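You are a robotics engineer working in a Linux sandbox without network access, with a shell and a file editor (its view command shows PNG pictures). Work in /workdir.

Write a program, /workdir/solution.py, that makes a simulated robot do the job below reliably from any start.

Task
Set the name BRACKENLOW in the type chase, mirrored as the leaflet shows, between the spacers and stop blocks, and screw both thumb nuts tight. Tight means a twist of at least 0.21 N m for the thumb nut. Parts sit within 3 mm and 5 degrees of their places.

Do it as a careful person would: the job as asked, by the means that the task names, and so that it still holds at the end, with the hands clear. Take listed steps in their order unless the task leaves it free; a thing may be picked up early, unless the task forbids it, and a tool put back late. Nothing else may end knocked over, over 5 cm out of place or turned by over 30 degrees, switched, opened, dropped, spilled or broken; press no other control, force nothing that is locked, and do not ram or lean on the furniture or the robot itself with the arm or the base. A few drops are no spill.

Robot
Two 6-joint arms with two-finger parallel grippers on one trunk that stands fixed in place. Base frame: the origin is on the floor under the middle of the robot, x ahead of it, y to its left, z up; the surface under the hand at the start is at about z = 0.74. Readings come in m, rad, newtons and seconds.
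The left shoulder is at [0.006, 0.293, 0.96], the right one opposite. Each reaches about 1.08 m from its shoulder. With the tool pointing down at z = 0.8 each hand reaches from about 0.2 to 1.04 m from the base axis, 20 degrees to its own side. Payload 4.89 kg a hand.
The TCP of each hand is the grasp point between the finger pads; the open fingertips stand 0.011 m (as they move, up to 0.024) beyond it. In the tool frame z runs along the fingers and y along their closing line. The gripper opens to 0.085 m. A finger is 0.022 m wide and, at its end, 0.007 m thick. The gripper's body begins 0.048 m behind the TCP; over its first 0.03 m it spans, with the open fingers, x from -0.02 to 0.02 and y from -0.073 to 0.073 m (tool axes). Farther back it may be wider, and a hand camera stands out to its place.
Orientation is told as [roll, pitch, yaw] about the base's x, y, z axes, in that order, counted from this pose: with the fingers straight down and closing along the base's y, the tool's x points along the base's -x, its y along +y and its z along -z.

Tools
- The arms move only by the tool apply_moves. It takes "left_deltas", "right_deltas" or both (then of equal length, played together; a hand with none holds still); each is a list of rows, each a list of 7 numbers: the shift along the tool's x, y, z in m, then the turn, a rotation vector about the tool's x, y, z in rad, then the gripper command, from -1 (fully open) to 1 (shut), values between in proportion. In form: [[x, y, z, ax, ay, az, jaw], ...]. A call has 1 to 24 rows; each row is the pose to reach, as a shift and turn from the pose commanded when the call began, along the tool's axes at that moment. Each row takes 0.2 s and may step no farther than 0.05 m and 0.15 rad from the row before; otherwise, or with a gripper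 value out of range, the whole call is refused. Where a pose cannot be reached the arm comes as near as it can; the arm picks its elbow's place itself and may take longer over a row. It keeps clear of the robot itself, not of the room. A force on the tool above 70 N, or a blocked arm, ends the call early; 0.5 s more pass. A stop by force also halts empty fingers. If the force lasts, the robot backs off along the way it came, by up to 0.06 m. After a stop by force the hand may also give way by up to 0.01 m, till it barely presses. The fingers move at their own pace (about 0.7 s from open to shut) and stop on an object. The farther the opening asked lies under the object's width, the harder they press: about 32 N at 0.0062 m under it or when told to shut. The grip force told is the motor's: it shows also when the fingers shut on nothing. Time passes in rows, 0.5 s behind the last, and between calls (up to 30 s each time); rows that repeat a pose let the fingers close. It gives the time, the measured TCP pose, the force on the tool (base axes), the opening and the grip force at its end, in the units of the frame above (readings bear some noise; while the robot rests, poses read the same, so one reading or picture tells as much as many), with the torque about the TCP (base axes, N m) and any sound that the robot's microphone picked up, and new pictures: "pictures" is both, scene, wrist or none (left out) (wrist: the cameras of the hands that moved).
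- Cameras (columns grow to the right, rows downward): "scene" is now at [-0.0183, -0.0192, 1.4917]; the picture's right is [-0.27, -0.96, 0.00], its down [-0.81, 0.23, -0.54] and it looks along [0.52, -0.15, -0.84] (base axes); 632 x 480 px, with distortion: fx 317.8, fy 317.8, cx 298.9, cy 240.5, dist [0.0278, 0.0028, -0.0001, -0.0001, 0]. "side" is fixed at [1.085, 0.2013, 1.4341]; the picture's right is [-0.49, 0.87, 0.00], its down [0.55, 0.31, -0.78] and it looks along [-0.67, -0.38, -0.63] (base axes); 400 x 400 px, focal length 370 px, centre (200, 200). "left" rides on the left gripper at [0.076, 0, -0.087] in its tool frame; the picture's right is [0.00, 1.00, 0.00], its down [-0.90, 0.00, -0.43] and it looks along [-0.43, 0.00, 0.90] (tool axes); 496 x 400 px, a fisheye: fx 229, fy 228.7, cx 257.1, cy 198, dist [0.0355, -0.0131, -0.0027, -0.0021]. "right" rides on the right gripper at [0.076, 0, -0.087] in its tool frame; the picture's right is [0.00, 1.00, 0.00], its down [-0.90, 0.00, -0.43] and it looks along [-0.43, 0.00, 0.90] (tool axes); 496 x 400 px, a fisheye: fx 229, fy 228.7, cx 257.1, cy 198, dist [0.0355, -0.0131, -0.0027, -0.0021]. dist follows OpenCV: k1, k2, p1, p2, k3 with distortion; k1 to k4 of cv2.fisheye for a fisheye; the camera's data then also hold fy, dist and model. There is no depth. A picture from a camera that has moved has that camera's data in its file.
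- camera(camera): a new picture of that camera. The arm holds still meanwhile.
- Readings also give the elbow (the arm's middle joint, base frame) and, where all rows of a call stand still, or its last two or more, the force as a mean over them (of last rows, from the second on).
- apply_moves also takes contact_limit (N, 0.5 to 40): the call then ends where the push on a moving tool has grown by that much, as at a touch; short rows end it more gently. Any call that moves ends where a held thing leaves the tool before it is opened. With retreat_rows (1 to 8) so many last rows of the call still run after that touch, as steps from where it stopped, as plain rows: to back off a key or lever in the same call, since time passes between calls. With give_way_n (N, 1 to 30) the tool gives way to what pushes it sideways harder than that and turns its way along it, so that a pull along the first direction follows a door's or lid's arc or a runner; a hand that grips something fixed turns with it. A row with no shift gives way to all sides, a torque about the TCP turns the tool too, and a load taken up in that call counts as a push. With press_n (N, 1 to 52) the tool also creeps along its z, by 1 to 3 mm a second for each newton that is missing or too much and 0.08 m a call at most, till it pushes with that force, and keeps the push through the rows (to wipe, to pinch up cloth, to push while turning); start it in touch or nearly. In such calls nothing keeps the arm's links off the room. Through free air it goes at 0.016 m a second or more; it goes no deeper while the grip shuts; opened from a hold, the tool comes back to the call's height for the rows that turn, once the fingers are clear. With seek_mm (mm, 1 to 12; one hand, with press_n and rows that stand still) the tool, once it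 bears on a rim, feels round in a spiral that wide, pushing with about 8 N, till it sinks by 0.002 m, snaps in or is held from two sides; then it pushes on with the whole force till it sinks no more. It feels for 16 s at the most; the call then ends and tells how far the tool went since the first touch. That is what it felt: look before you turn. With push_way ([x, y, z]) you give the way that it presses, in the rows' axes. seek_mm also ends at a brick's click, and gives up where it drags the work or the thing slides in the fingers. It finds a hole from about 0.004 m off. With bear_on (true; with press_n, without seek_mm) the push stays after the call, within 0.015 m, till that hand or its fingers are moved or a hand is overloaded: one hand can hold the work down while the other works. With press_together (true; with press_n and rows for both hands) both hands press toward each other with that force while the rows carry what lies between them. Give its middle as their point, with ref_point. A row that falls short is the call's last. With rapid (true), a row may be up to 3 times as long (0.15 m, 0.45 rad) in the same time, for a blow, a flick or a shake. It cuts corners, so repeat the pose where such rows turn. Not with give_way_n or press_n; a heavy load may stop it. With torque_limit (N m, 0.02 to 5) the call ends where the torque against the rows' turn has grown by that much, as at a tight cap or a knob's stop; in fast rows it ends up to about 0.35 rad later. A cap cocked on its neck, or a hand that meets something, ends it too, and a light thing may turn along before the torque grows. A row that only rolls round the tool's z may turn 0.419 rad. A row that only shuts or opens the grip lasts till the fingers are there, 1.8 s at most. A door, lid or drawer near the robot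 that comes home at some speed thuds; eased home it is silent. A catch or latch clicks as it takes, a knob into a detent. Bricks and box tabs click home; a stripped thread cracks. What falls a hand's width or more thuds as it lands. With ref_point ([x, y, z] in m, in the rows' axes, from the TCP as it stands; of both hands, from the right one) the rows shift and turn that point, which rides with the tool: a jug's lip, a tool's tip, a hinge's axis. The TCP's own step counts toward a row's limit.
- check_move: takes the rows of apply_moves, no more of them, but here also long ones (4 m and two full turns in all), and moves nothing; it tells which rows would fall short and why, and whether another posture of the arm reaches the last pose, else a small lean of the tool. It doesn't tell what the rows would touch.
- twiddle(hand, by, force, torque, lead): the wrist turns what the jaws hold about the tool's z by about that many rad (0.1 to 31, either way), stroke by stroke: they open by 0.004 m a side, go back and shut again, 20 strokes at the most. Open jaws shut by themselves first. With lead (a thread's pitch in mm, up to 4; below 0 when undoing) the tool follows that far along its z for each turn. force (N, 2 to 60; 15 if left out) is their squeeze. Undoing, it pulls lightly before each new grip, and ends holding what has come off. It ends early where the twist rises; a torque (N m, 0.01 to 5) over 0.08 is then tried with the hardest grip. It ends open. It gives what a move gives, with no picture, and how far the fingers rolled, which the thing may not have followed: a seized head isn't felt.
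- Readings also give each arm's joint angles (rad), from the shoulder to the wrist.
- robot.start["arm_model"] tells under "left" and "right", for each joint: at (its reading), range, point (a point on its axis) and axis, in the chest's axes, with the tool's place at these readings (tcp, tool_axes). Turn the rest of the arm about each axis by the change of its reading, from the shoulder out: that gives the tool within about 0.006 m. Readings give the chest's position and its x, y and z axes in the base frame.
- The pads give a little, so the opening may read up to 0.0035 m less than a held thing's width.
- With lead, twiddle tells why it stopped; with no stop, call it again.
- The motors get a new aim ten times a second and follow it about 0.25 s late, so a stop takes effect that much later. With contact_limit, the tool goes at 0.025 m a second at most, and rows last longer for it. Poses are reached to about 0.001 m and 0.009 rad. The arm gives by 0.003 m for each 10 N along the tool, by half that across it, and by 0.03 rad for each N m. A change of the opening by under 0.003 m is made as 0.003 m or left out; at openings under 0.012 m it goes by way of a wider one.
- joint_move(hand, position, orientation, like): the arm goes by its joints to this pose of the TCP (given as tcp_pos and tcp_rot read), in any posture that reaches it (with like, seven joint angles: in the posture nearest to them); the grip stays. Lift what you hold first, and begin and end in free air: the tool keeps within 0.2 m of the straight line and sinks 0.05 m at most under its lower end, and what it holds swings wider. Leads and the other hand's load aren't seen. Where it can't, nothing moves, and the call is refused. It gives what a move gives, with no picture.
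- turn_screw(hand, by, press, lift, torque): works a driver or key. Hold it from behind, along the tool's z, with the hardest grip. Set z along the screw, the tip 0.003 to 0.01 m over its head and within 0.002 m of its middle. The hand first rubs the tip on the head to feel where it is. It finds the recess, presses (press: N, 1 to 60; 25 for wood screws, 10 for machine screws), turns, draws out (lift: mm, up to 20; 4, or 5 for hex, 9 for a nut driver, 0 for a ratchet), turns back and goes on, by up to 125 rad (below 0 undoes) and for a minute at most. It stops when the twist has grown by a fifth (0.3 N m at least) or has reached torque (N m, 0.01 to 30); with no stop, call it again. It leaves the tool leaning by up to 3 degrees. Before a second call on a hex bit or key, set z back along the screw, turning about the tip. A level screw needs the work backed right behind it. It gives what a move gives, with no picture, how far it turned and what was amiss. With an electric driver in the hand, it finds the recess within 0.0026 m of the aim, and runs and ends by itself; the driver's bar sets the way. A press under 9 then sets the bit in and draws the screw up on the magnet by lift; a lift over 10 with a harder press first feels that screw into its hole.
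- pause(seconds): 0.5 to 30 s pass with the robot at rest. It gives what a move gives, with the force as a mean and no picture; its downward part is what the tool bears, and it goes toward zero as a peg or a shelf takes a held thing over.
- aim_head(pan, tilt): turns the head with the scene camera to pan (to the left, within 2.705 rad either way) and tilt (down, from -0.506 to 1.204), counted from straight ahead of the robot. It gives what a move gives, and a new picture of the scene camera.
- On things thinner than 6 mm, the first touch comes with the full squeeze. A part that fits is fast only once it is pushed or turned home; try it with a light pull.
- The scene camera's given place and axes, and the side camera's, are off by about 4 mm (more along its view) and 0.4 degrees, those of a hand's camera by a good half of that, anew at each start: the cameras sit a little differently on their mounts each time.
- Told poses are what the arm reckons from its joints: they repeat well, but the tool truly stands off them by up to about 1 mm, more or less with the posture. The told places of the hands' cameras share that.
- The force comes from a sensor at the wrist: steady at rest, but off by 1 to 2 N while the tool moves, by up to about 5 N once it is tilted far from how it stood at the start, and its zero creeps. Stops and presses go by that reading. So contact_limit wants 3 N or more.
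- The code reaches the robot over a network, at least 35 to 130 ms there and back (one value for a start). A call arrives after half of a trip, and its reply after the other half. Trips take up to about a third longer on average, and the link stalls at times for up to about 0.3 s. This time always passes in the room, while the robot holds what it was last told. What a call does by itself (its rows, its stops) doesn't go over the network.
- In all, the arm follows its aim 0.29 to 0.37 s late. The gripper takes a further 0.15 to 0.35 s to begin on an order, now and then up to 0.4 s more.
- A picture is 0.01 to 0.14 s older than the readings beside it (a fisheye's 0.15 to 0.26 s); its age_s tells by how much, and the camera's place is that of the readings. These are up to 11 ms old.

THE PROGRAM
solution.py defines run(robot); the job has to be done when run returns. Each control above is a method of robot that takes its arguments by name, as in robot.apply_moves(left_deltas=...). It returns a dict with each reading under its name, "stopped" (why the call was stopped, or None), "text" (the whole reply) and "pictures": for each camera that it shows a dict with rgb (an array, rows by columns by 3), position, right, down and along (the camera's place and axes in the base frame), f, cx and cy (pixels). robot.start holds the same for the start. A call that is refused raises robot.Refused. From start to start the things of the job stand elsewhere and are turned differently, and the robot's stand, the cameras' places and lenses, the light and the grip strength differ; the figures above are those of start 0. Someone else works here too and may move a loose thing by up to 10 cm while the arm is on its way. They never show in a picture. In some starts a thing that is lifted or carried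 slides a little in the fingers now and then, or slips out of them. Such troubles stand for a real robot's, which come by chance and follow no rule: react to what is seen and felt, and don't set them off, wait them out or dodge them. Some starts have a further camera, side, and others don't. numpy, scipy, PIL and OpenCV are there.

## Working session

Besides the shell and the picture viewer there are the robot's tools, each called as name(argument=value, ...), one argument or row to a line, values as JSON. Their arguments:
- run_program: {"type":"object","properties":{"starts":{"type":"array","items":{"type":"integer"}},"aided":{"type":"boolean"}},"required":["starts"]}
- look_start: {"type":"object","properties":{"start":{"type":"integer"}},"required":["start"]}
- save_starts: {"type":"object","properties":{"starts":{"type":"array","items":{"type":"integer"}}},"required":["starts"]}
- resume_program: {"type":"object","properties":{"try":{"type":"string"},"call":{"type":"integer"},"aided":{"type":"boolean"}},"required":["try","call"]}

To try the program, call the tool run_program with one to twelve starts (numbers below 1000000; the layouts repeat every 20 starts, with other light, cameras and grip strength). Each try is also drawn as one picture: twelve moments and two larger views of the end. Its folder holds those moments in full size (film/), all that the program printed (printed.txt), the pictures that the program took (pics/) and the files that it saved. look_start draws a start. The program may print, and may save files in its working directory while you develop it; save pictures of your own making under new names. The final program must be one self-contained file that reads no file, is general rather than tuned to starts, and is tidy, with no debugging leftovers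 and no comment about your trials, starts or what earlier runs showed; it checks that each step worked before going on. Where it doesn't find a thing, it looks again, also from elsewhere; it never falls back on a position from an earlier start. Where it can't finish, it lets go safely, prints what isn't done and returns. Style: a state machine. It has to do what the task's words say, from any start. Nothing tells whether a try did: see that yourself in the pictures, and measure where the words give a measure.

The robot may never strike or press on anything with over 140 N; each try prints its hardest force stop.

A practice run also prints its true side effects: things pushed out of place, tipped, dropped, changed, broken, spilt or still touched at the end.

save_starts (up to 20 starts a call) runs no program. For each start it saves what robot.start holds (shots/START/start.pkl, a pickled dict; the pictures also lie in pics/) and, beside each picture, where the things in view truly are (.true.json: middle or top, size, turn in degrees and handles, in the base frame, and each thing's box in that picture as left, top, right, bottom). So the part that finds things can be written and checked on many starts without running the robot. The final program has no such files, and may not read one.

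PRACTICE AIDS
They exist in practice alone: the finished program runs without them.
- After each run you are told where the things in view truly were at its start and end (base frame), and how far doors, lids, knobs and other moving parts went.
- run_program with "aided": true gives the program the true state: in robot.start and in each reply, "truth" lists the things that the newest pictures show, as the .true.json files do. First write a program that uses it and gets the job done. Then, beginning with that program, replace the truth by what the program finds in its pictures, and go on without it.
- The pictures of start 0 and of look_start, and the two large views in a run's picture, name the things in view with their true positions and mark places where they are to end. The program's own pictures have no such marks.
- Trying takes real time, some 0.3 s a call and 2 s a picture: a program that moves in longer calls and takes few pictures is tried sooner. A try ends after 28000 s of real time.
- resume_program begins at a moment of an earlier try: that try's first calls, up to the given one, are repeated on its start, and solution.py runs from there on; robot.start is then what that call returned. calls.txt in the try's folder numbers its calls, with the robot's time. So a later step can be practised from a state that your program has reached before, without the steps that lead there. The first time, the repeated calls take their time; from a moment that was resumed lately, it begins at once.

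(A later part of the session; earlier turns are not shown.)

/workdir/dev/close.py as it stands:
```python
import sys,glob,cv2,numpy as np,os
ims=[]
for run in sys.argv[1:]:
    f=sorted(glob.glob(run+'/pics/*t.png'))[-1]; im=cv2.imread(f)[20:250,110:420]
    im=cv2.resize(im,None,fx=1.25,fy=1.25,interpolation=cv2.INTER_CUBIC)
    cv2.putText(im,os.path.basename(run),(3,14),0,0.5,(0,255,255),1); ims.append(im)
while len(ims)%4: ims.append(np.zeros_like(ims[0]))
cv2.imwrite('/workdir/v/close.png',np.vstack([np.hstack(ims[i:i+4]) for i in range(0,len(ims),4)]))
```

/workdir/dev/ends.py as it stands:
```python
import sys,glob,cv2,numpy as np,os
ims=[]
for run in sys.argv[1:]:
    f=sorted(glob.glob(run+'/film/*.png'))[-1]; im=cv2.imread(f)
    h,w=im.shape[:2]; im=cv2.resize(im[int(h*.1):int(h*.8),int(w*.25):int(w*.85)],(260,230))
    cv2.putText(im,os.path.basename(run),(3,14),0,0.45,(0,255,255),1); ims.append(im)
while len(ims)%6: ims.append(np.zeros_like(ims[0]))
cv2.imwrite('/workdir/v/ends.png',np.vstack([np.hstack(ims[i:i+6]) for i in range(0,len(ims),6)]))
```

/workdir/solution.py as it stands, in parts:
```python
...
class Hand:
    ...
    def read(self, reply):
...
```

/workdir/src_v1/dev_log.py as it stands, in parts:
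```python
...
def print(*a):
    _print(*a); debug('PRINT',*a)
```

View /workdir/v/close.png

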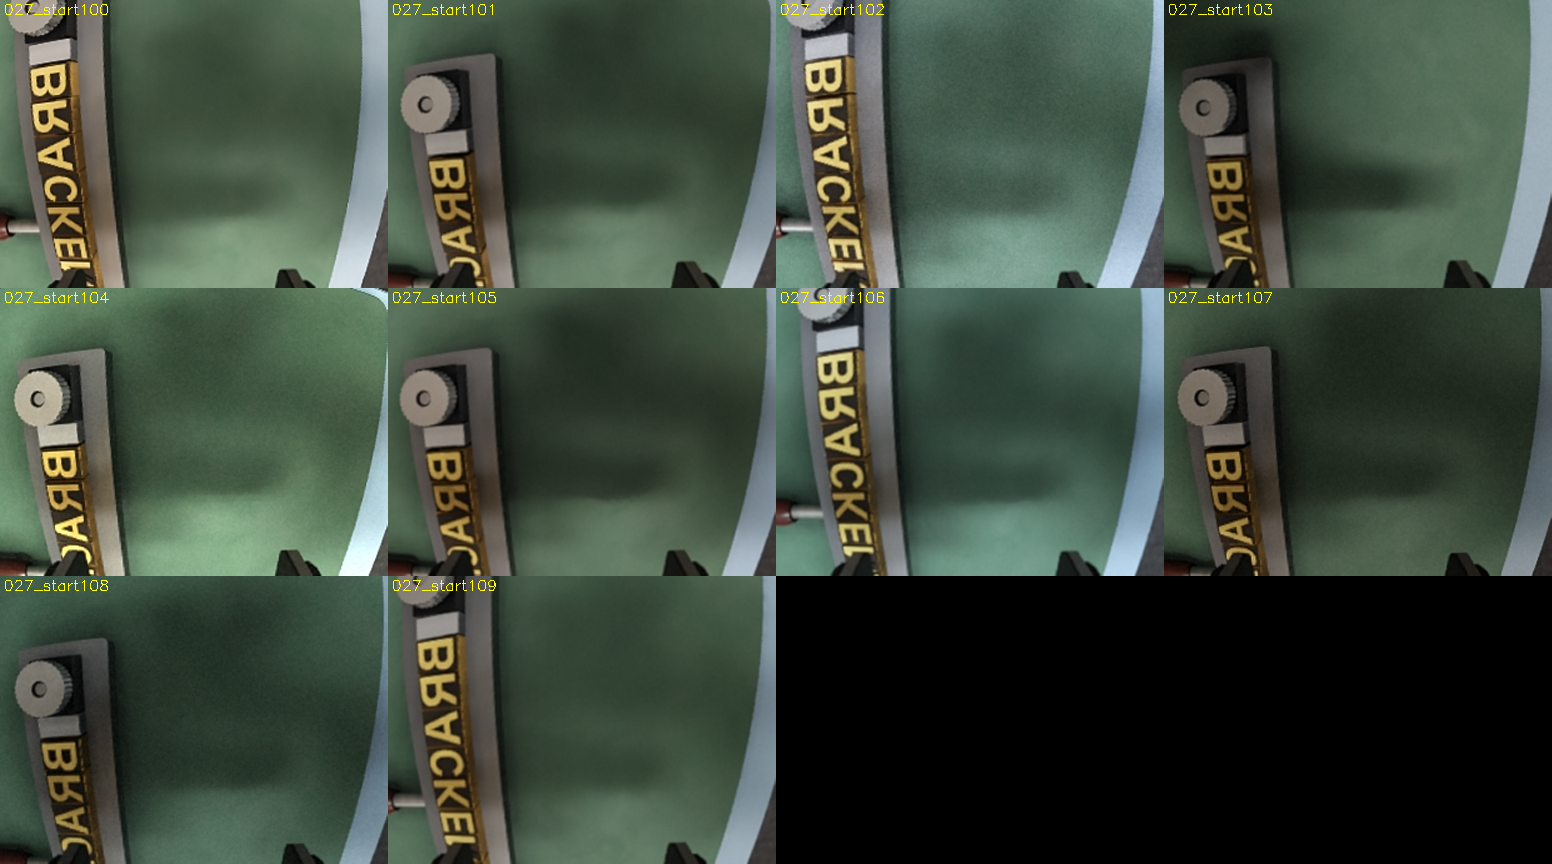

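run_program(
  starts=[110,111,112,113,114,115,116,117,118,119],
)

```text
start 110: the program ran to its end; ended at 969 s after 338 calls; force stops 0; side effects: none; picture: runs/028_start110/film.png
truly, at the start (base frame, m): type chase middle [0.445, -0.248, 0.765], turned -180.0 degrees; brass letter w middle [0.365, -0.088, 0.755], turned -165.0 degrees; brass letter o middle [0.582, -0.112, 0.755], turned 146.0 degrees; brass letter l middle [0.615, -0.033, 0.755], turned -154.0 degrees; brass letter n middle [0.416, -0.041, 0.755], turned -34.0 degrees; brass letter e middle [0.287, -0.091, 0.755], turned 80.0 degrees; brass letter k middle [0.647, -0.134, 0.755], turned -169.0 degrees; brass letter c middle [0.514, -0.06, 0.755], turned 156.0 degrees; brass letter a middle [0.352, -0.037, 0.755], turned 104.0 degrees; brass letter r middle [0.464, -0.048, 0.755], turned -166.0 degrees; brass letter b middle [0.521, -0.13, 0.755], turned -167.0 degrees; silver spacer middle [0.457, -0.123, 0.753], turned 174.0 degrees; black stop block middle [0.535, -0.248, 0.755], turned -159.0 degrees; silver spacer middle [0.395, -0.137, 0.753], turned -161.0 degrees; black stop block middle [0.253, -0.169, 0.755], turned -159.0 degrees; thumb nut middle [0.637, -0.246, 0.75], turned -178.0 degrees
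truly, at the end (base frame, m): type chase middle [0.445, -0.248, 0.765], turned 180.0 degrees; brass letter w middle [0.536, -0.195, 0.763], turned 180.0 degrees; brass letter o middle [0.51, -0.195, 0.763], turned 180.0 degrees; brass letter l middle [0.49, -0.195, 0.763], turned 180.0 degrees; brass letter n middle [0.471, -0.194, 0.763], turned 180.0 degrees; brass letter e middle [0.451, -0.195, 0.763], turned 179.0 degrees; brass letter k middle [0.432, -0.195, 0.763], turned 179.0 degrees; brass letter c middle [0.412, -0.195, 0.763], turned 180.0 degrees; brass letter a middle [0.392, -0.195, 0.763], turned 180.0 degrees; brass letter r middle [0.371, -0.195, 0.763], turned 180.0 degrees; brass letter b middle [0.351, -0.195, 0.763], turned -180.0 degrees; silver spacer middle [0.556, -0.195, 0.761], turned 180.0 degrees; black stop block middle [0.578, -0.195, 0.763], turned 0.0 degrees; silver spacer middle [0.334, -0.195, 0.761], turned -180.0 degrees; black stop block middle [0.312, -0.195, 0.763], turned 180.0 degrees; thumb nut middle [0.578, -0.195, 0.782], turned -139.0 degrees
The name is set and locked.

start 111: the program ran to its end; ended at 990 s after 345 calls; force stops 0; side effects: none; picture: runs/028_start111/film.png
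truly, at the start (base frame, m): type chase middle [0.445, -0.248, 0.765], turned 180.0 degrees; brass letter w middle [0.382, -0.115, 0.755], turned -158.0 degrees; brass letter o middle [0.642, -0.176, 0.755], turned -159.0 degrees; brass letter l middle [0.621, -0.068, 0.755], turned 73.0 degrees; brass letter n middle [0.424, -0.039, 0.755], turned -170.0 degrees; brass letter e middle [0.323, -0.111, 0.755], turned 169.0 degrees; brass letter k middle [0.577, -0.136, 0.755], turned 168.0 degrees; brass letter c middle [0.638, -0.12, 0.755], turned -166.0 degrees; brass letter a middle [0.264, -0.09, 0.755], turned -154.0 degrees; brass letter r middle [0.522, -0.051, 0.755], turned 176.0 degrees; brass letter b middle [0.528, -0.116, 0.755], turned -177.0 degrees; silver spacer middle [0.473, -0.061, 0.753], turned -169.0 degrees; black stop block middle [0.546, -0.259, 0.755], turned -166.0 degrees; silver spacer middle [0.464, -0.135, 0.753], turned 165.0 degrees; black stop block middle [0.266, -0.173, 0.755], turned 148.0 degrees; thumb nut middle [0.639, -0.287, 0.75], turned 153.0 degrees
truly, at the end (base frame, m): type chase middle [0.445, -0.248, 0.765], turned 180.0 degrees; brass letter w middle [0.536, -0.195, 0.763], turned -180.0 degrees; brass letter o middle [0.51, -0.196, 0.763], turned -180.0 degrees; brass letter l middle [0.49, -0.195, 0.763], turned -180.0 degrees; brass letter n middle [0.471, -0.195, 0.763], turned -180.0 degrees; brass letter e middle [0.451, -0.196, 0.763], turned -180.0 degrees; brass letter k middle [0.432, -0.195, 0.763], turned -179.0 degrees; brass letter c middle [0.412, -0.196, 0.763], turned 180.0 degrees; brass letter a middle [0.392, -0.195, 0.763], turned 180.0 degrees; brass letter r middle [0.371, -0.195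, 0.763], turned 180.0 degrees; brass letter b middle [0.351, -0.195, 0.763], turned 180.0 degrees; silver spacer middle [0.334, -0.195, 0.761], turned 179.0 degrees; black stop block middle [0.578, -0.195, 0.763], turned 180.0 degrees; silver spacer middle [0.556, -0.195, 0.761], turned -180.0 degrees; black stop block middle [0.312, -0.195, 0.763], turned 180.0 degrees; thumb nut middle [0.578, -0.195, 0.782], turned -156.0 degrees
carry: the nut has slid in the fingers
The name is set and locked.

start 112: the program ran to its end; ended at 1082 s after 373 calls; force stops 0; side effects: none; picture: runs/028_start112/film.png
truly, at the start (base frame, m): type chase middle [0.445, -0.238, 0.765], turned -176.0 degrees; brass letter w middle [0.471, -0.051, 0.755], turned -146.0 degrees; brass letter o middle [0.584, -0.09, 0.755], turned 86.0 degrees; brass letter l middle [0.633, -0.161, 0.755], turned -175.0 degrees; brass letter n middle [0.255, -0.087, 0.755], turned -162.0 degrees; brass letter e middle [0.304, -0.057, 0.755], turned 166.0 degrees; brass letter k middle [0.64, -0.1, 0.755], turned 55.0 degrees; brass letter c middle [0.616, -0.032, 0.755], turned 178.0 degrees; brass letter a middle [0.371, -0.024, 0.755], turned 168.0 degrees; brass letter r middle [0.519, -0.046, 0.755], turned 179.0 degrees; brass letter b middle [0.523, -0.105, 0.755], turned -62.0 degrees; silver spacer middle [0.381, -0.072, 0.753], turned -28.0 degrees; black stop block middle [0.507, -0.271, 0.755], turned -173.0 degrees; silver spacer middle [0.389, -0.114, 0.753], turned 178.0 degrees; black stop block middle [0.368, -0.254, 0.755], turned 179.0 degrees; thumb nut middle [0.649, -0.232, 0.75], turned -177.0 degrees
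truly, at the end (base frame, m): type chase middle [0.445, -0.238, 0.765], turned -176.0 degrees; brass letter w middle [0.532, -0.179, 0.763], turned -176.0 degrees; brass letter o middle [0.506, -0.181, 0.763], turned 4.0 degrees; brass letter l middle [0.486, -0.182, 0.763], turned -176.0 degrees; brass letter n middle [0.467, -0.184, 0.763], turned -176.0 degrees; brass letter e middle [0.447, -0.185, 0.763], turned -176.0 degrees; brass letter k middle [0.428, -0.187, 0.763], turned -176.0 degrees; brass letter c middle [0.409, -0.188, 0.763], turned -176.0 degrees; brass letter a middle [0.388, -0.189, 0.763], turned -176.0 degrees; brass letter r middle [0.367, -0.191, 0.763], turned -176.0 degrees; brass letter b middle [0.348, -0.193, 0.763], turned -176.0 degrees; silver spacer middle [0.33, -0.194, 0.761], turned 4.0 degrees; black stop block middle [0.574, -0.176, 0.763], turned -176.0 degrees; silver spacer middle [0.552, -0.177, 0.761], turned -176.0 degrees; black stop block middle [0.308, -0.195, 0.763], turned -176.0 degrees; thumb nut middle [0.573, -0.176, 0.782], turned -138.0 degrees
pick: the fingers did not close on the K
The name is set and locked.

start 113: the program ran to its end; ended at 1001 s after 349 calls; force stops 0; side effects: none; picture: runs/028_start113/film.png
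truly, at the start (base frame, m): type chase middle [0.453, -0.249, 0.765], turned 180.0 degrees; brass letter w middle [0.379, -0.108, 0.755], turned -174.0 degrees; brass letter o middle [0.571, -0.115, 0.755], turned 137.0 degrees; brass letter l middle [0.627, -0.086, 0.755], turned 148.0 degrees; brass letter n middle [0.433, -0.041, 0.755], turned -157.0 degrees; brass letter e middle [0.305, -0.094, 0.755], turned -160.0 degrees; brass letter k middle [0.643, -0.159, 0.755], turned -45.0 degrees; brass letter c middle [0.631, -0.027, 0.755], turned 168.0 degrees; brass letter a middle [0.364, -0.042, 0.755], turned 176.0 degrees; brass letter r middle [0.49, -0.061, 0.755], turned -175.0 degrees; brass letter b middle [0.504, -0.104, 0.755], turned 169.0 degrees; silver spacer middle [0.453, -0.101, 0.753], turned -175.0 degrees; black stop block middle [0.562, -0.263, 0.755], turned 176.0 degrees; silver spacer middle [0.419, -0.098, 0.753], turned 173.0 degrees; black stop block middle [0.408, -0.254, 0.755], turned 152.0 degrees; thumb nut middle [0.646, -0.265, 0.75], turned 177.0 degrees
truly, at the end (base frame, m): type chase middle [0.453, -0.249, 0.765], turned 180.0 degrees; brass letter w middle [0.543, -0.196, 0.763], turned 180.0 degrees; brass letter o middle [0.517, -0.196, 0.763], turned 180.0 degrees; brass letter l middle [0.498, -0.196, 0.763], turned 180.0 degrees; brass letter n middle [0.479, -0.195, 0.763], turned 180.0 degrees; brass letter e middle [0.459, -0.196, 0.763], turned 180.0 degrees; brass letter k middle [0.44, -0.196, 0.763], turned 180.0 degrees; brass letter c middle [0.42, -0.196, 0.763], turned 180.0 degrees; brass letter a middle [0.4, -0.195, 0.763], turned -180.0 degrees; brass letter r middle [0.379, -0.195, 0.763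], turned -180.0 degrees; brass letter b middle [0.359, -0.195, 0.763], turned 180.0 degrees; silver spacer middle [0.564, -0.196, 0.761], turned 180.0 degrees; black stop block middle [0.586, -0.197, 0.763], turned -180.0 degrees; silver spacer middle [0.342, -0.196, 0.761], turned 180.0 degrees; black stop block middle [0.32, -0.195, 0.763], turned 180.0 degrees; thumb nut middle [0.586, -0.196, 0.782], turned -144.0 degrees
The name is set and locked.

start 114: the program ran to its end; ended at 1287 s after 471 calls; force stops 0; side effects: none; picture: runs/028_start114/film.png
truly, at the start (base frame, m): type chase middle [0.448, -0.227, 0.765], turned -179.0 degrees; brass letter w middle [0.479, -0.056, 0.755], turned 170.0 degrees; brass letter o middle [0.583, -0.09, 0.755], turned 146.0 degrees; brass letter l middle [0.569, -0.039, 0.755], turned -170.0 degrees; brass letter n middle [0.384, -0.08, 0.755], turned -169.0 degrees; brass letter e middle [0.248, -0.143, 0.755], turned 175.0 degrees; brass letter k middle [0.645, -0.155, 0.755], turned 173.0 degrees; brass letter c middle [0.636, -0.041, 0.755], turned 143.0 degrees; brass letter a middle [0.271, -0.051, 0.755], turned -171.0 degrees; brass letter r middle [0.632, -0.093, 0.755], turned -58.0 degrees; brass letter b middle [0.531, -0.055, 0.755], turned 164.0 degrees; silver spacer middle [0.517, -0.101, 0.753], turned 167.0 degrees; black stop block middle [0.555, -0.266, 0.755], turned 163.0 degrees; silver spacer middle [0.435, -0.071, 0.753], turned -162.0 degrees; black stop block middle [0.345, -0.258, 0.755], turned 168.0 degrees; thumb nut middle [0.639, -0.25, 0.75], turned -175.0 degrees
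truly, at the end (base frame, m): type chase middle [0.448, -0.227, 0.765], turned -179.0 degrees; brass letter w middle [0.538, -0.172, 0.763], turned -179.0 degrees; brass letter o middle [0.512, -0.172, 0.763], turned -179.0 degrees; brass letter l middle [0.492, -0.172, 0.763], turned -179.0 degrees; brass letter n middle [0.473, -0.173, 0.763], turned -179.0 degrees; brass letter e middle [0.453, -0.174, 0.763], turned -179.0 degrees; brass letter k middle [0.434, -0.174, 0.763], turned -179.0 degrees; brass letter c middle [0.414, -0.175, 0.763], turned -179.0 degrees; brass letter a middle [0.394, -0.175, 0.763], turned -179.0 degrees; brass letter r middle [0.373, -0.174, 0.763], turned -179.0 degrees; brass letter b middle [0.353, -0.176, 0.763], turned -179.0 degrees; silver spacer middle [0.558, -0.171, 0.761], turned -179.0 degrees; black stop block middle [0.58, -0.171, 0.763], turned -179.0 degrees; silver spacer middle [0.337, -0.175, 0.761], turned -179.0 degrees; black stop block middle [0.314, -0.176, 0.763], turned -179.0 degrees; thumb nut middle [0.58, -0.171, 0.782], turned -134.0 degrees
carry: the part has slipped out of the right hand
pick: the part has slipped out of the right hand
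The name is set and locked.

start 115: the program ran to its end; ended at 944 s after 339 calls; force stops 0; side effects: none; picture: runs/028_start115/film.png
truly, at the start (base frame, m): type chase middle [0.445, -0.248, 0.765], turned -180.0 degrees; brass letter w middle [0.447, -0.032, 0.755], turned -152.0 degrees; brass letter o middle [0.584, -0.104, 0.755], turned 170.0 degrees; brass letter l middle [0.578, -0.037, 0.755], turned -160.0 degrees; brass letter n middle [0.353, -0.096, 0.755], turned -123.0 degrees; brass letter e middle [0.303, -0.137, 0.755], turned -177.0 degrees; brass letter k middle [0.643, -0.139, 0.755], turned -151.0 degrees; brass letter c middle [0.635, -0.04, 0.755], turned 157.0 degrees; brass letter a middle [0.257, -0.136, 0.755], turned -155.0 degrees; brass letter r middle [0.515, -0.024, 0.755], turned 178.0 degrees; brass letter b middle [0.513, -0.095, 0.755], turned -163.0 degrees; silver spacer middle [0.472, -0.078, 0.753], turned -167.0 degrees; black stop block middle [0.508, -0.281, 0.755], turned 155.0 degrees; silver spacer middle [0.404, -0.083, 0.753], turned -169.0 degrees; black stop block middle [0.262, -0.238, 0.755], turned -164.0 degrees; thumb nut middle [0.637, -0.284, 0.75], turned 176.0 degrees
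truly, at the end (base frame, m): type chase middle [0.445, -0.248, 0.765], turned -180.0 degrees; brass letter w middle [0.536, -0.195, 0.763], turned 180.0 degrees; brass letter o middle [0.51, -0.195, 0.763], turned 180.0 degrees; brass letter l middle [0.491, -0.195, 0.763], turned 180.0 degrees; brass letter n middle [0.471, -0.195, 0.763], turned 180.0 degrees; brass letter e middle [0.452, -0.195, 0.763], turned 180.0 degrees; brass letter k middle [0.432, -0.195, 0.763], turned 180.0 degrees; brass letter c middle [0.413, -0.195, 0.763], turned 180.0 degrees; brass letter a middle [0.392, -0.195, 0.763], turned 180.0 degrees; brass letter r middle [0.371, -0.194, 0.763], turned 180.0 degrees; brass letter b middle [0.352, -0.195, 0.763], turned -180.0 degrees; silver spacer middle [0.556, -0.195, 0.761], turned 180.0 degrees; black stop block middle [0.578, -0.195, 0.763], turned 180.0 degrees; silver spacer middle [0.335, -0.195, 0.761], turned -180.0 degrees; black stop block middle [0.313, -0.195, 0.763], turned -180.0 degrees; thumb nut middle [0.578, -0.195, 0.782], turned -144.0 degrees
The name is set and locked.

start 116: the program ran to its end; ended at 962 s after 328 calls; force stops 0; side effects: none; picture: runs/028_start116/film.png
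truly, at the start (base frame, m): type chase middle [0.445, -0.248, 0.765], turned -180.0 degrees; brass letter w middle [0.449, -0.065, 0.755], turned -164.0 degrees; brass letter o middle [0.57, -0.127, 0.755], turned -174.0 degrees; brass letter l middle [0.583, -0.04, 0.755], turned -164.0 degrees; brass letter n middle [0.4, -0.033, 0.755], turned -161.0 degrees; brass letter e middle [0.326, -0.087, 0.755], turned -97.0 degrees; brass letter k middle [0.62, -0.136, 0.755], turned 157.0 degrees; brass letter c middle [0.625, -0.049, 0.755], turned -166.0 degrees; brass letter a middle [0.249, -0.105, 0.755], turned -151.0 degrees; brass letter r middle [0.5, -0.028, 0.755], turned 178.0 degrees; brass letter b middle [0.544, -0.066, 0.755], turned 167.0 degrees; silver spacer middle [0.364, -0.102, 0.753], turned -180.0 degrees; black stop block middle [0.545, -0.261, 0.755], turned -150.0 degrees; silver spacer middle [0.467, -0.121, 0.753], turned 179.0 degrees; black stop block middle [0.269, -0.204, 0.755], turned -164.0 degrees; thumb nut middle [0.642, -0.263, 0.75], turned 31.0 degrees
truly, at the end (base frame, m): type chase middle [0.445, -0.248, 0.765], turned 180.0 degrees; brass letter w middle [0.535, -0.195, 0.763], turned -180.0 degrees; brass letter o middle [0.51, -0.194, 0.763], turned 180.0 degrees; brass letter l middle [0.49, -0.195, 0.763], turned 180.0 degrees; brass letter n middle [0.47, -0.195, 0.763], turned 180.0 degrees; brass letter e middle [0.45, -0.195, 0.763], turned 180.0 degrees; brass letter k middle [0.431, -0.195, 0.763], turned -180.0 degrees; brass letter c middle [0.411, -0.195, 0.763], turned 180.0 degrees; brass letter a middle [0.392, -0.195, 0.763], turned 180.0 degrees; brass letter r middle [0.371, -0.195, 0.763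], turned 180.0 degrees; brass letter b middle [0.351, -0.195, 0.763], turned -180.0 degrees; silver spacer middle [0.334, -0.194, 0.761], turned -180.0 degrees; black stop block middle [0.578, -0.195, 0.763], turned -180.0 degrees; silver spacer middle [0.555, -0.195, 0.761], turned -180.0 degrees; black stop block middle [0.312, -0.195, 0.763], turned 180.0 degrees; thumb nut middle [0.578, -0.195, 0.782], turned 61.0 degrees
The name is set and locked.

start 117: the program ran to its end; ended at 1043 s after 377 calls; force stops 0; side effects: none; picture: runs/028_start117/film.png
truly, at the start (base frame, m): type chase middle [0.448, -0.246, 0.765], turned -180.0 degrees; brass letter w middle [0.364, -0.117, 0.755], turned 180.0 degrees; brass letter o middle [0.579, -0.075, 0.755], turned 177.0 degrees; brass letter l middle [0.612, -0.021, 0.755], turned 109.0 degrees; brass letter n middle [0.359, -0.063, 0.755], turned -162.0 degrees; brass letter e middle [0.247, -0.127, 0.755], turned -162.0 degrees; brass letter k middle [0.585, -0.124, 0.755], turned 177.0 degrees; brass letter c middle [0.636, -0.065, 0.755], turned -170.0 degrees; brass letter a middle [0.406, -0.03, 0.755], turned -173.0 degrees; brass letter r middle [0.485, -0.055, 0.755], turned 171.0 degrees; brass letter b middle [0.503, -0.132, 0.755], turned -173.0 degrees; silver spacer middle [0.463, -0.121, 0.753], turned 172.0 degrees; black stop block middle [0.641, -0.224, 0.755], turned -164.0 degrees; silver spacer middle [0.426, -0.104, 0.753], turned -167.0 degrees; black stop block middle [0.267, -0.224, 0.755], turned 136.0 degrees; thumb nut middle [0.642, -0.276, 0.75], turned -161.0 degrees
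truly, at the end (base frame, m): type chase middle [0.448, -0.246, 0.765], turned -180.0 degrees; brass letter w middle [0.539, -0.192, 0.763], turned -180.0 degrees; brass letter o middle [0.513, -0.193, 0.763], turned -180.0 degrees; brass letter l middle [0.494, -0.193, 0.763], turned -180.0 degrees; brass letter n middle [0.474, -0.194, 0.763], turned 180.0 degrees; brass letter e middle [0.455, -0.193, 0.763], turned 180.0 degrees; brass letter k middle [0.436, -0.193, 0.763], turned 180.0 degrees; brass letter c middle [0.416, -0.193, 0.763], turned 180.0 degrees; brass letter a middle [0.395, -0.193, 0.763], turned -180.0 degrees; brass letter r middle [0.374, -0.193, 0.763], turned -180.0 degrees; brass letter b middle [0.354, -0.194, 0.763], turned -179.0 degrees; silver spacer middle [0.56, -0.193, 0.761], turned -180.0 degrees; black stop block middle [0.582, -0.193, 0.763], turned -180.0 degrees; silver spacer middle [0.338, -0.193, 0.761], turned -179.0 degrees; black stop block middle [0.315, -0.194, 0.763], turned -180.0 degrees; thumb nut middle [0.581, -0.193, 0.782], turned -117.0 degrees
carry: the part has slipped out of the right hand
The name is set and locked.

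start 118: the program ran to its end; ended at 1010 s after 358 calls; force stops 0; side effects: none; picture: runs/028_start118/film.png
truly, at the start (base frame, m): type chase middle [0.452, -0.239, 0.765], turned 179.0 degrees; brass letter w middle [0.45, -0.034, 0.755], turned 167.0 degrees; brass letter o middle [0.574, -0.094, 0.755], turned 167.0 degrees; brass letter l middle [0.58, -0.023, 0.755], turned 147.0 degrees; brass letter n middle [0.262, -0.109, 0.755], turned -175.0 degrees; brass letter e middle [0.32, -0.105, 0.755], turned -134.0 degrees; brass letter k middle [0.643, -0.157, 0.755], turned -155.0 degrees; brass letter c middle [0.642, -0.103, 0.755], turned -177.0 degrees; brass letter a middle [0.381, -0.025, 0.755], turned -166.0 degrees; brass letter r middle [0.53, -0.057, 0.755], turned 103.0 degrees; brass letter b middle [0.508, -0.122, 0.755], turned 144.0 degrees; silver spacer middle [0.462, -0.118, 0.753], turned -166.0 degrees; black stop block middle [0.562, -0.269, 0.755], turned -171.0 degrees; silver spacer middle [0.415, -0.122, 0.753], turned -178.0 degrees; black stop block middle [0.382, -0.288, 0.755], turned -168.0 degrees; thumb nut middle [0.661, -0.293, 0.75], turned -165.0 degrees
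truly, at the end (base frame, m): type chase middle [0.452, -0.239, 0.765], turned 179.0 degrees; brass letter w middle [0.544, -0.188, 0.763], turned 179.0 degrees; brass letter o middle [0.518, -0.187, 0.763], turned 179.0 degrees; brass letter l middle [0.498, -0.187, 0.763], turned 178.0 degrees; brass letter n middle [0.479, -0.186, 0.763], turned 178.0 degrees; brass letter e middle [0.459, -0.186, 0.763], turned 179.0 degrees; brass letter k middle [0.439, -0.186, 0.763], turned 179.0 degrees; brass letter c middle [0.42, -0.185, 0.763], turned 179.0 degrees; brass letter a middle [0.4, -0.184, 0.763], turned 179.0 degrees; brass letter r middle [0.379, -0.184, 0.763], turned 178.0 degrees; brass letter b middle [0.359, -0.183, 0.763], turned 178.0 degrees; silver spacer middle [0.564, -0.188, 0.761], turned 179.0 degrees; black stop block middle [0.586, -0.189, 0.763], turned 179.0 degrees; silver spacer middle [0.342, -0.183, 0.761], turned 179.0 degrees; black stop block middle [0.32, -0.183, 0.763], turned 179.0 degrees; thumb nut middle [0.586, -0.188, 0.782], turned -115.0 degrees
pick: the fingers did not close on the block
The name is set and locked.

start 119: the program ran to its end; ended at 1133 s after 402 calls; force stops 0; side effects: none; picture: runs/028_start119/film.png
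truly, at the start (base frame, m): type chase middle [0.439, -0.247, 0.765], turned -178.0 degrees; brass letter w middle [0.376, -0.106, 0.755], turned 178.0 degrees; brass letter o middle [0.485, -0.066, 0.755], turned 179.0 degrees; brass letter l middle [0.597, -0.048, 0.755], turned 23.0 degrees; brass letter n middle [0.434, -0.052, 0.755], turned 43.0 degrees; brass letter e middle [0.378, -0.036, 0.755], turned 179.0 degrees; brass letter k middle [0.633, -0.112, 0.755], turned 156.0 degrees; brass letter c middle [0.643, -0.055, 0.755], turned -33.0 degrees; brass letter a middle [0.304, -0.034, 0.755], turned 97.0 degrees; brass letter r middle [0.493, -0.023, 0.755], turned -168.0 degrees; brass letter b middle [0.557, -0.115, 0.755], turned -110.0 degrees; silver spacer middle [0.489, -0.127, 0.753], turned 169.0 degrees; black stop block middle [0.584, -0.241, 0.755], turned 172.0 degrees; silver spacer middle [0.436, -0.123, 0.753], turned -172.0 degrees; black stop block middle [0.299, -0.287, 0.755], turned 178.0 degrees; thumb nut middle [0.643, -0.187, 0.75], turned 178.0 degrees
truly, at the end (base frame, m): type chase middle [0.439, -0.247, 0.765], turned -178.0 degrees; brass letter w middle [0.529, -0.19, 0.763], turned -179.0 degrees; brass letter o middle [0.503, -0.192, 0.763], turned -179.0 degrees; brass letter l middle [0.483, -0.192, 0.763], turned -179.0 degrees; brass letter n middle [0.463, -0.193, 0.763], turned -178.0 degrees; brass letter e middle [0.443, -0.194, 0.763], turned -178.0 degrees; brass letter k middle [0.424, -0.194, 0.763], turned -178.0 degrees; brass letter c middle [0.405, -0.194, 0.763], turned -178.0 degrees; brass letter a middle [0.385, -0.195, 0.763], turned -178.0 degrees; brass letter r middle [0.364, -0.196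, 0.763], turned -178.0 degrees; brass letter b middle [0.344, -0.197, 0.763], turned -179.0 degrees; silver spacer middle [0.549, -0.19, 0.761], turned -179.0 degrees; black stop block middle [0.571, -0.189, 0.763], turned -178.0 degrees; silver spacer middle [0.328, -0.197, 0.761], turned -179.0 degrees; black stop block middle [0.305, -0.198, 0.763], turned -178.0 degrees; thumb nut middle [0.57, -0.189, 0.782], turned -149.0 degrees
pick: the part has slipped out of the right hand
The name is set and locked.
```

```bash
cd /workdir && cmp solution.py dev/final_027.py && echo same && python dev/ends.py runs/028_* ; python dev/close.py runs/028_* ; ls -la v/ends.png v/close.png
```

```text
same
-rw-r--r-- 1 agent agent 1413847 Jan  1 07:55 v/close.png
-rw-r--r-- 1 agent agent  964727 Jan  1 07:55 v/ends.png
```

View /workdir/v/ends.png

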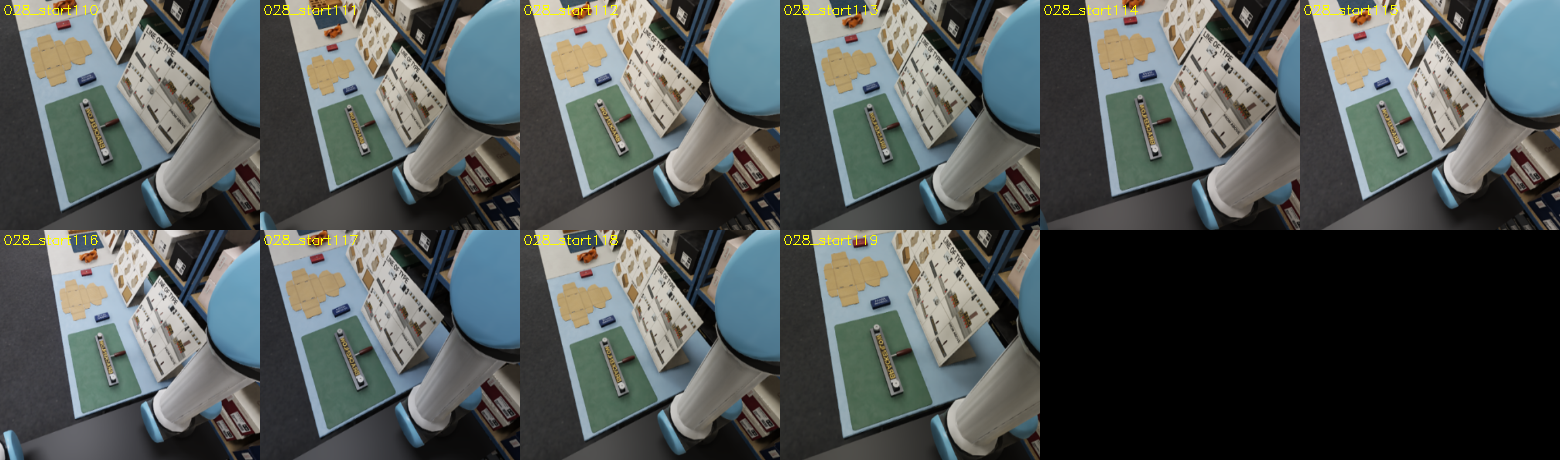

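View /workdir/v/close.png

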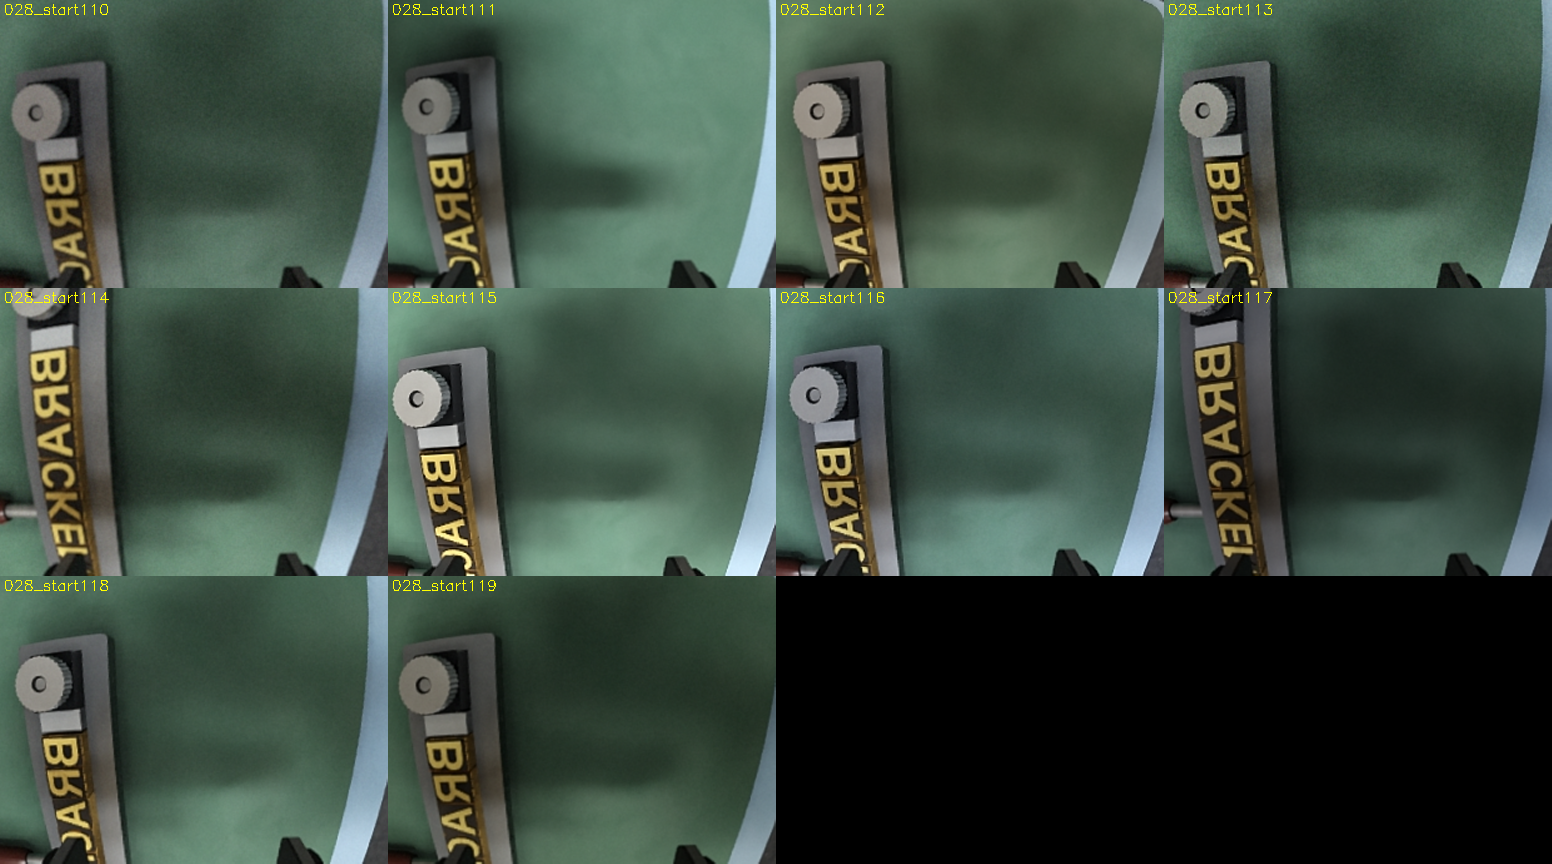

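```bash
cd /workdir && cat dev/close.py; for d in runs/028_*; do echo "== $d"; cat $d/printed.txt; done
```

```text
import sys,glob,cv2,numpy as np,os
ims=[]
for run in sys.argv[1:]:
    f=sorted(glob.glob(run+'/pics/*t.png'))[-1]; im=cv2.imread(f)[20:250,110:420]
    im=cv2.resize(im,None,fx=1.25,fy=1.25,interpolation=cv2.INTER_CUBIC)
    cv2.putText(im,os.path.basename(run),(3,14),0,0.5,(0,255,255),1); ims.append(im)
while len(ims)%4: ims.append(np.zeros_like(ims[0]))
cv2.imwrite('/workdir/v/close.png',np.vstack([np.hstack(ims[i:i+4]) for i in range(0,len(ims),4)]))
== runs/028_start110
The name is set and locked.
== runs/028_start111
carry: the nut has slid in the fingers
The name is set and locked.
== runs/028_start112
pick: the fingers did not close on the K
The name is set and locked.
== runs/028_start113
The name is set and locked.
== runs/028_start114
carry: the part has slipped out of the right hand
pick: the part has slipped out of the right hand
The name is set and locked.
== runs/028_start115
The name is set and locked.
== runs/028_start116
The name is set and locked.
== runs/028_start117
carry: the part has slipped out of the right hand
The name is set and locked.
== runs/028_start118
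pick: the fingers did not close on the block
The name is set and locked.
== runs/028_start119
pick: the part has slipped out of the right hand
The name is set and locked.
```

```bash
cd /workdir && python -c "import ast;ast.parse(open('solution.py').read());print('parses')"; echo "-- file access / truth / debug:"; grep -nE "open\(|imread|imwrite|np\.load|np\.save|pickle|truth|DEBUG|debug" solution.py; echo "-- trial words:"; grep -niE "trial|earlier run|start [0-9]|run 0[0-9]" solution.py; echo "-- imports:"; grep -nE "^(import|from) " solution.py; echo "-- mishaps:"; grep -H -v "set and locked" runs/027_*/printed.txt runs/028_*/printed.txt; echo; grep -l "set and locked" runs/027_*/printed.txt runs/028_*/printed.txt | wc -l
```

```text
parses
-- file access / truth / debug:
-- trial words:
-- imports:
10:import copy
11:import itertools
12:from collections import Counter
13:from dataclasses import dataclass
15:import cv2
16:import numpy as np
17:from scipy.optimize import least_squares
18:from scipy.spatial.transform import Rotation
-- mishaps:
runs/027_start101/printed.txt:pick: the fingers did not close on the spacer
runs/027_start102/printed.txt:pick: the part has slipped out of the right hand
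runs/027_start103/printed.txt:pick: the fingers did not close on the block
runs/027_start103/printed.txt:pick: the part has slipped out of the right hand
runs/027_start103/printed.txt:carry: the nut has slid in the fingers
runs/027_start103/printed.txt:carry: the nut has slid in the fingers
runs/027_start105/printed.txt:look_at_part: the spacer is no longer where it was
runs/027_start106/printed.txt:pick: the fingers did not close on the W
runs/027_start108/printed.txt:look_at_part: the O is no longer where it was
runs/028_start111/printed.txt:carry: the nut has slid in the fingers
runs/028_start112/printed.txt:pick: the fingers did not close on the K
runs/028_start114/printed.txt:carry: the part has slipped out of the right hand
runs/028_start114/printed.txt:pick: the part has slipped out of the right hand
runs/028_start117/printed.txt:carry: the part has slipped out of the right hand
runs/028_start118/printed.txt:pick: the fingers did not close on the block
runs/028_start119/printed.txt:pick: the part has slipped out of the right hand

20
```

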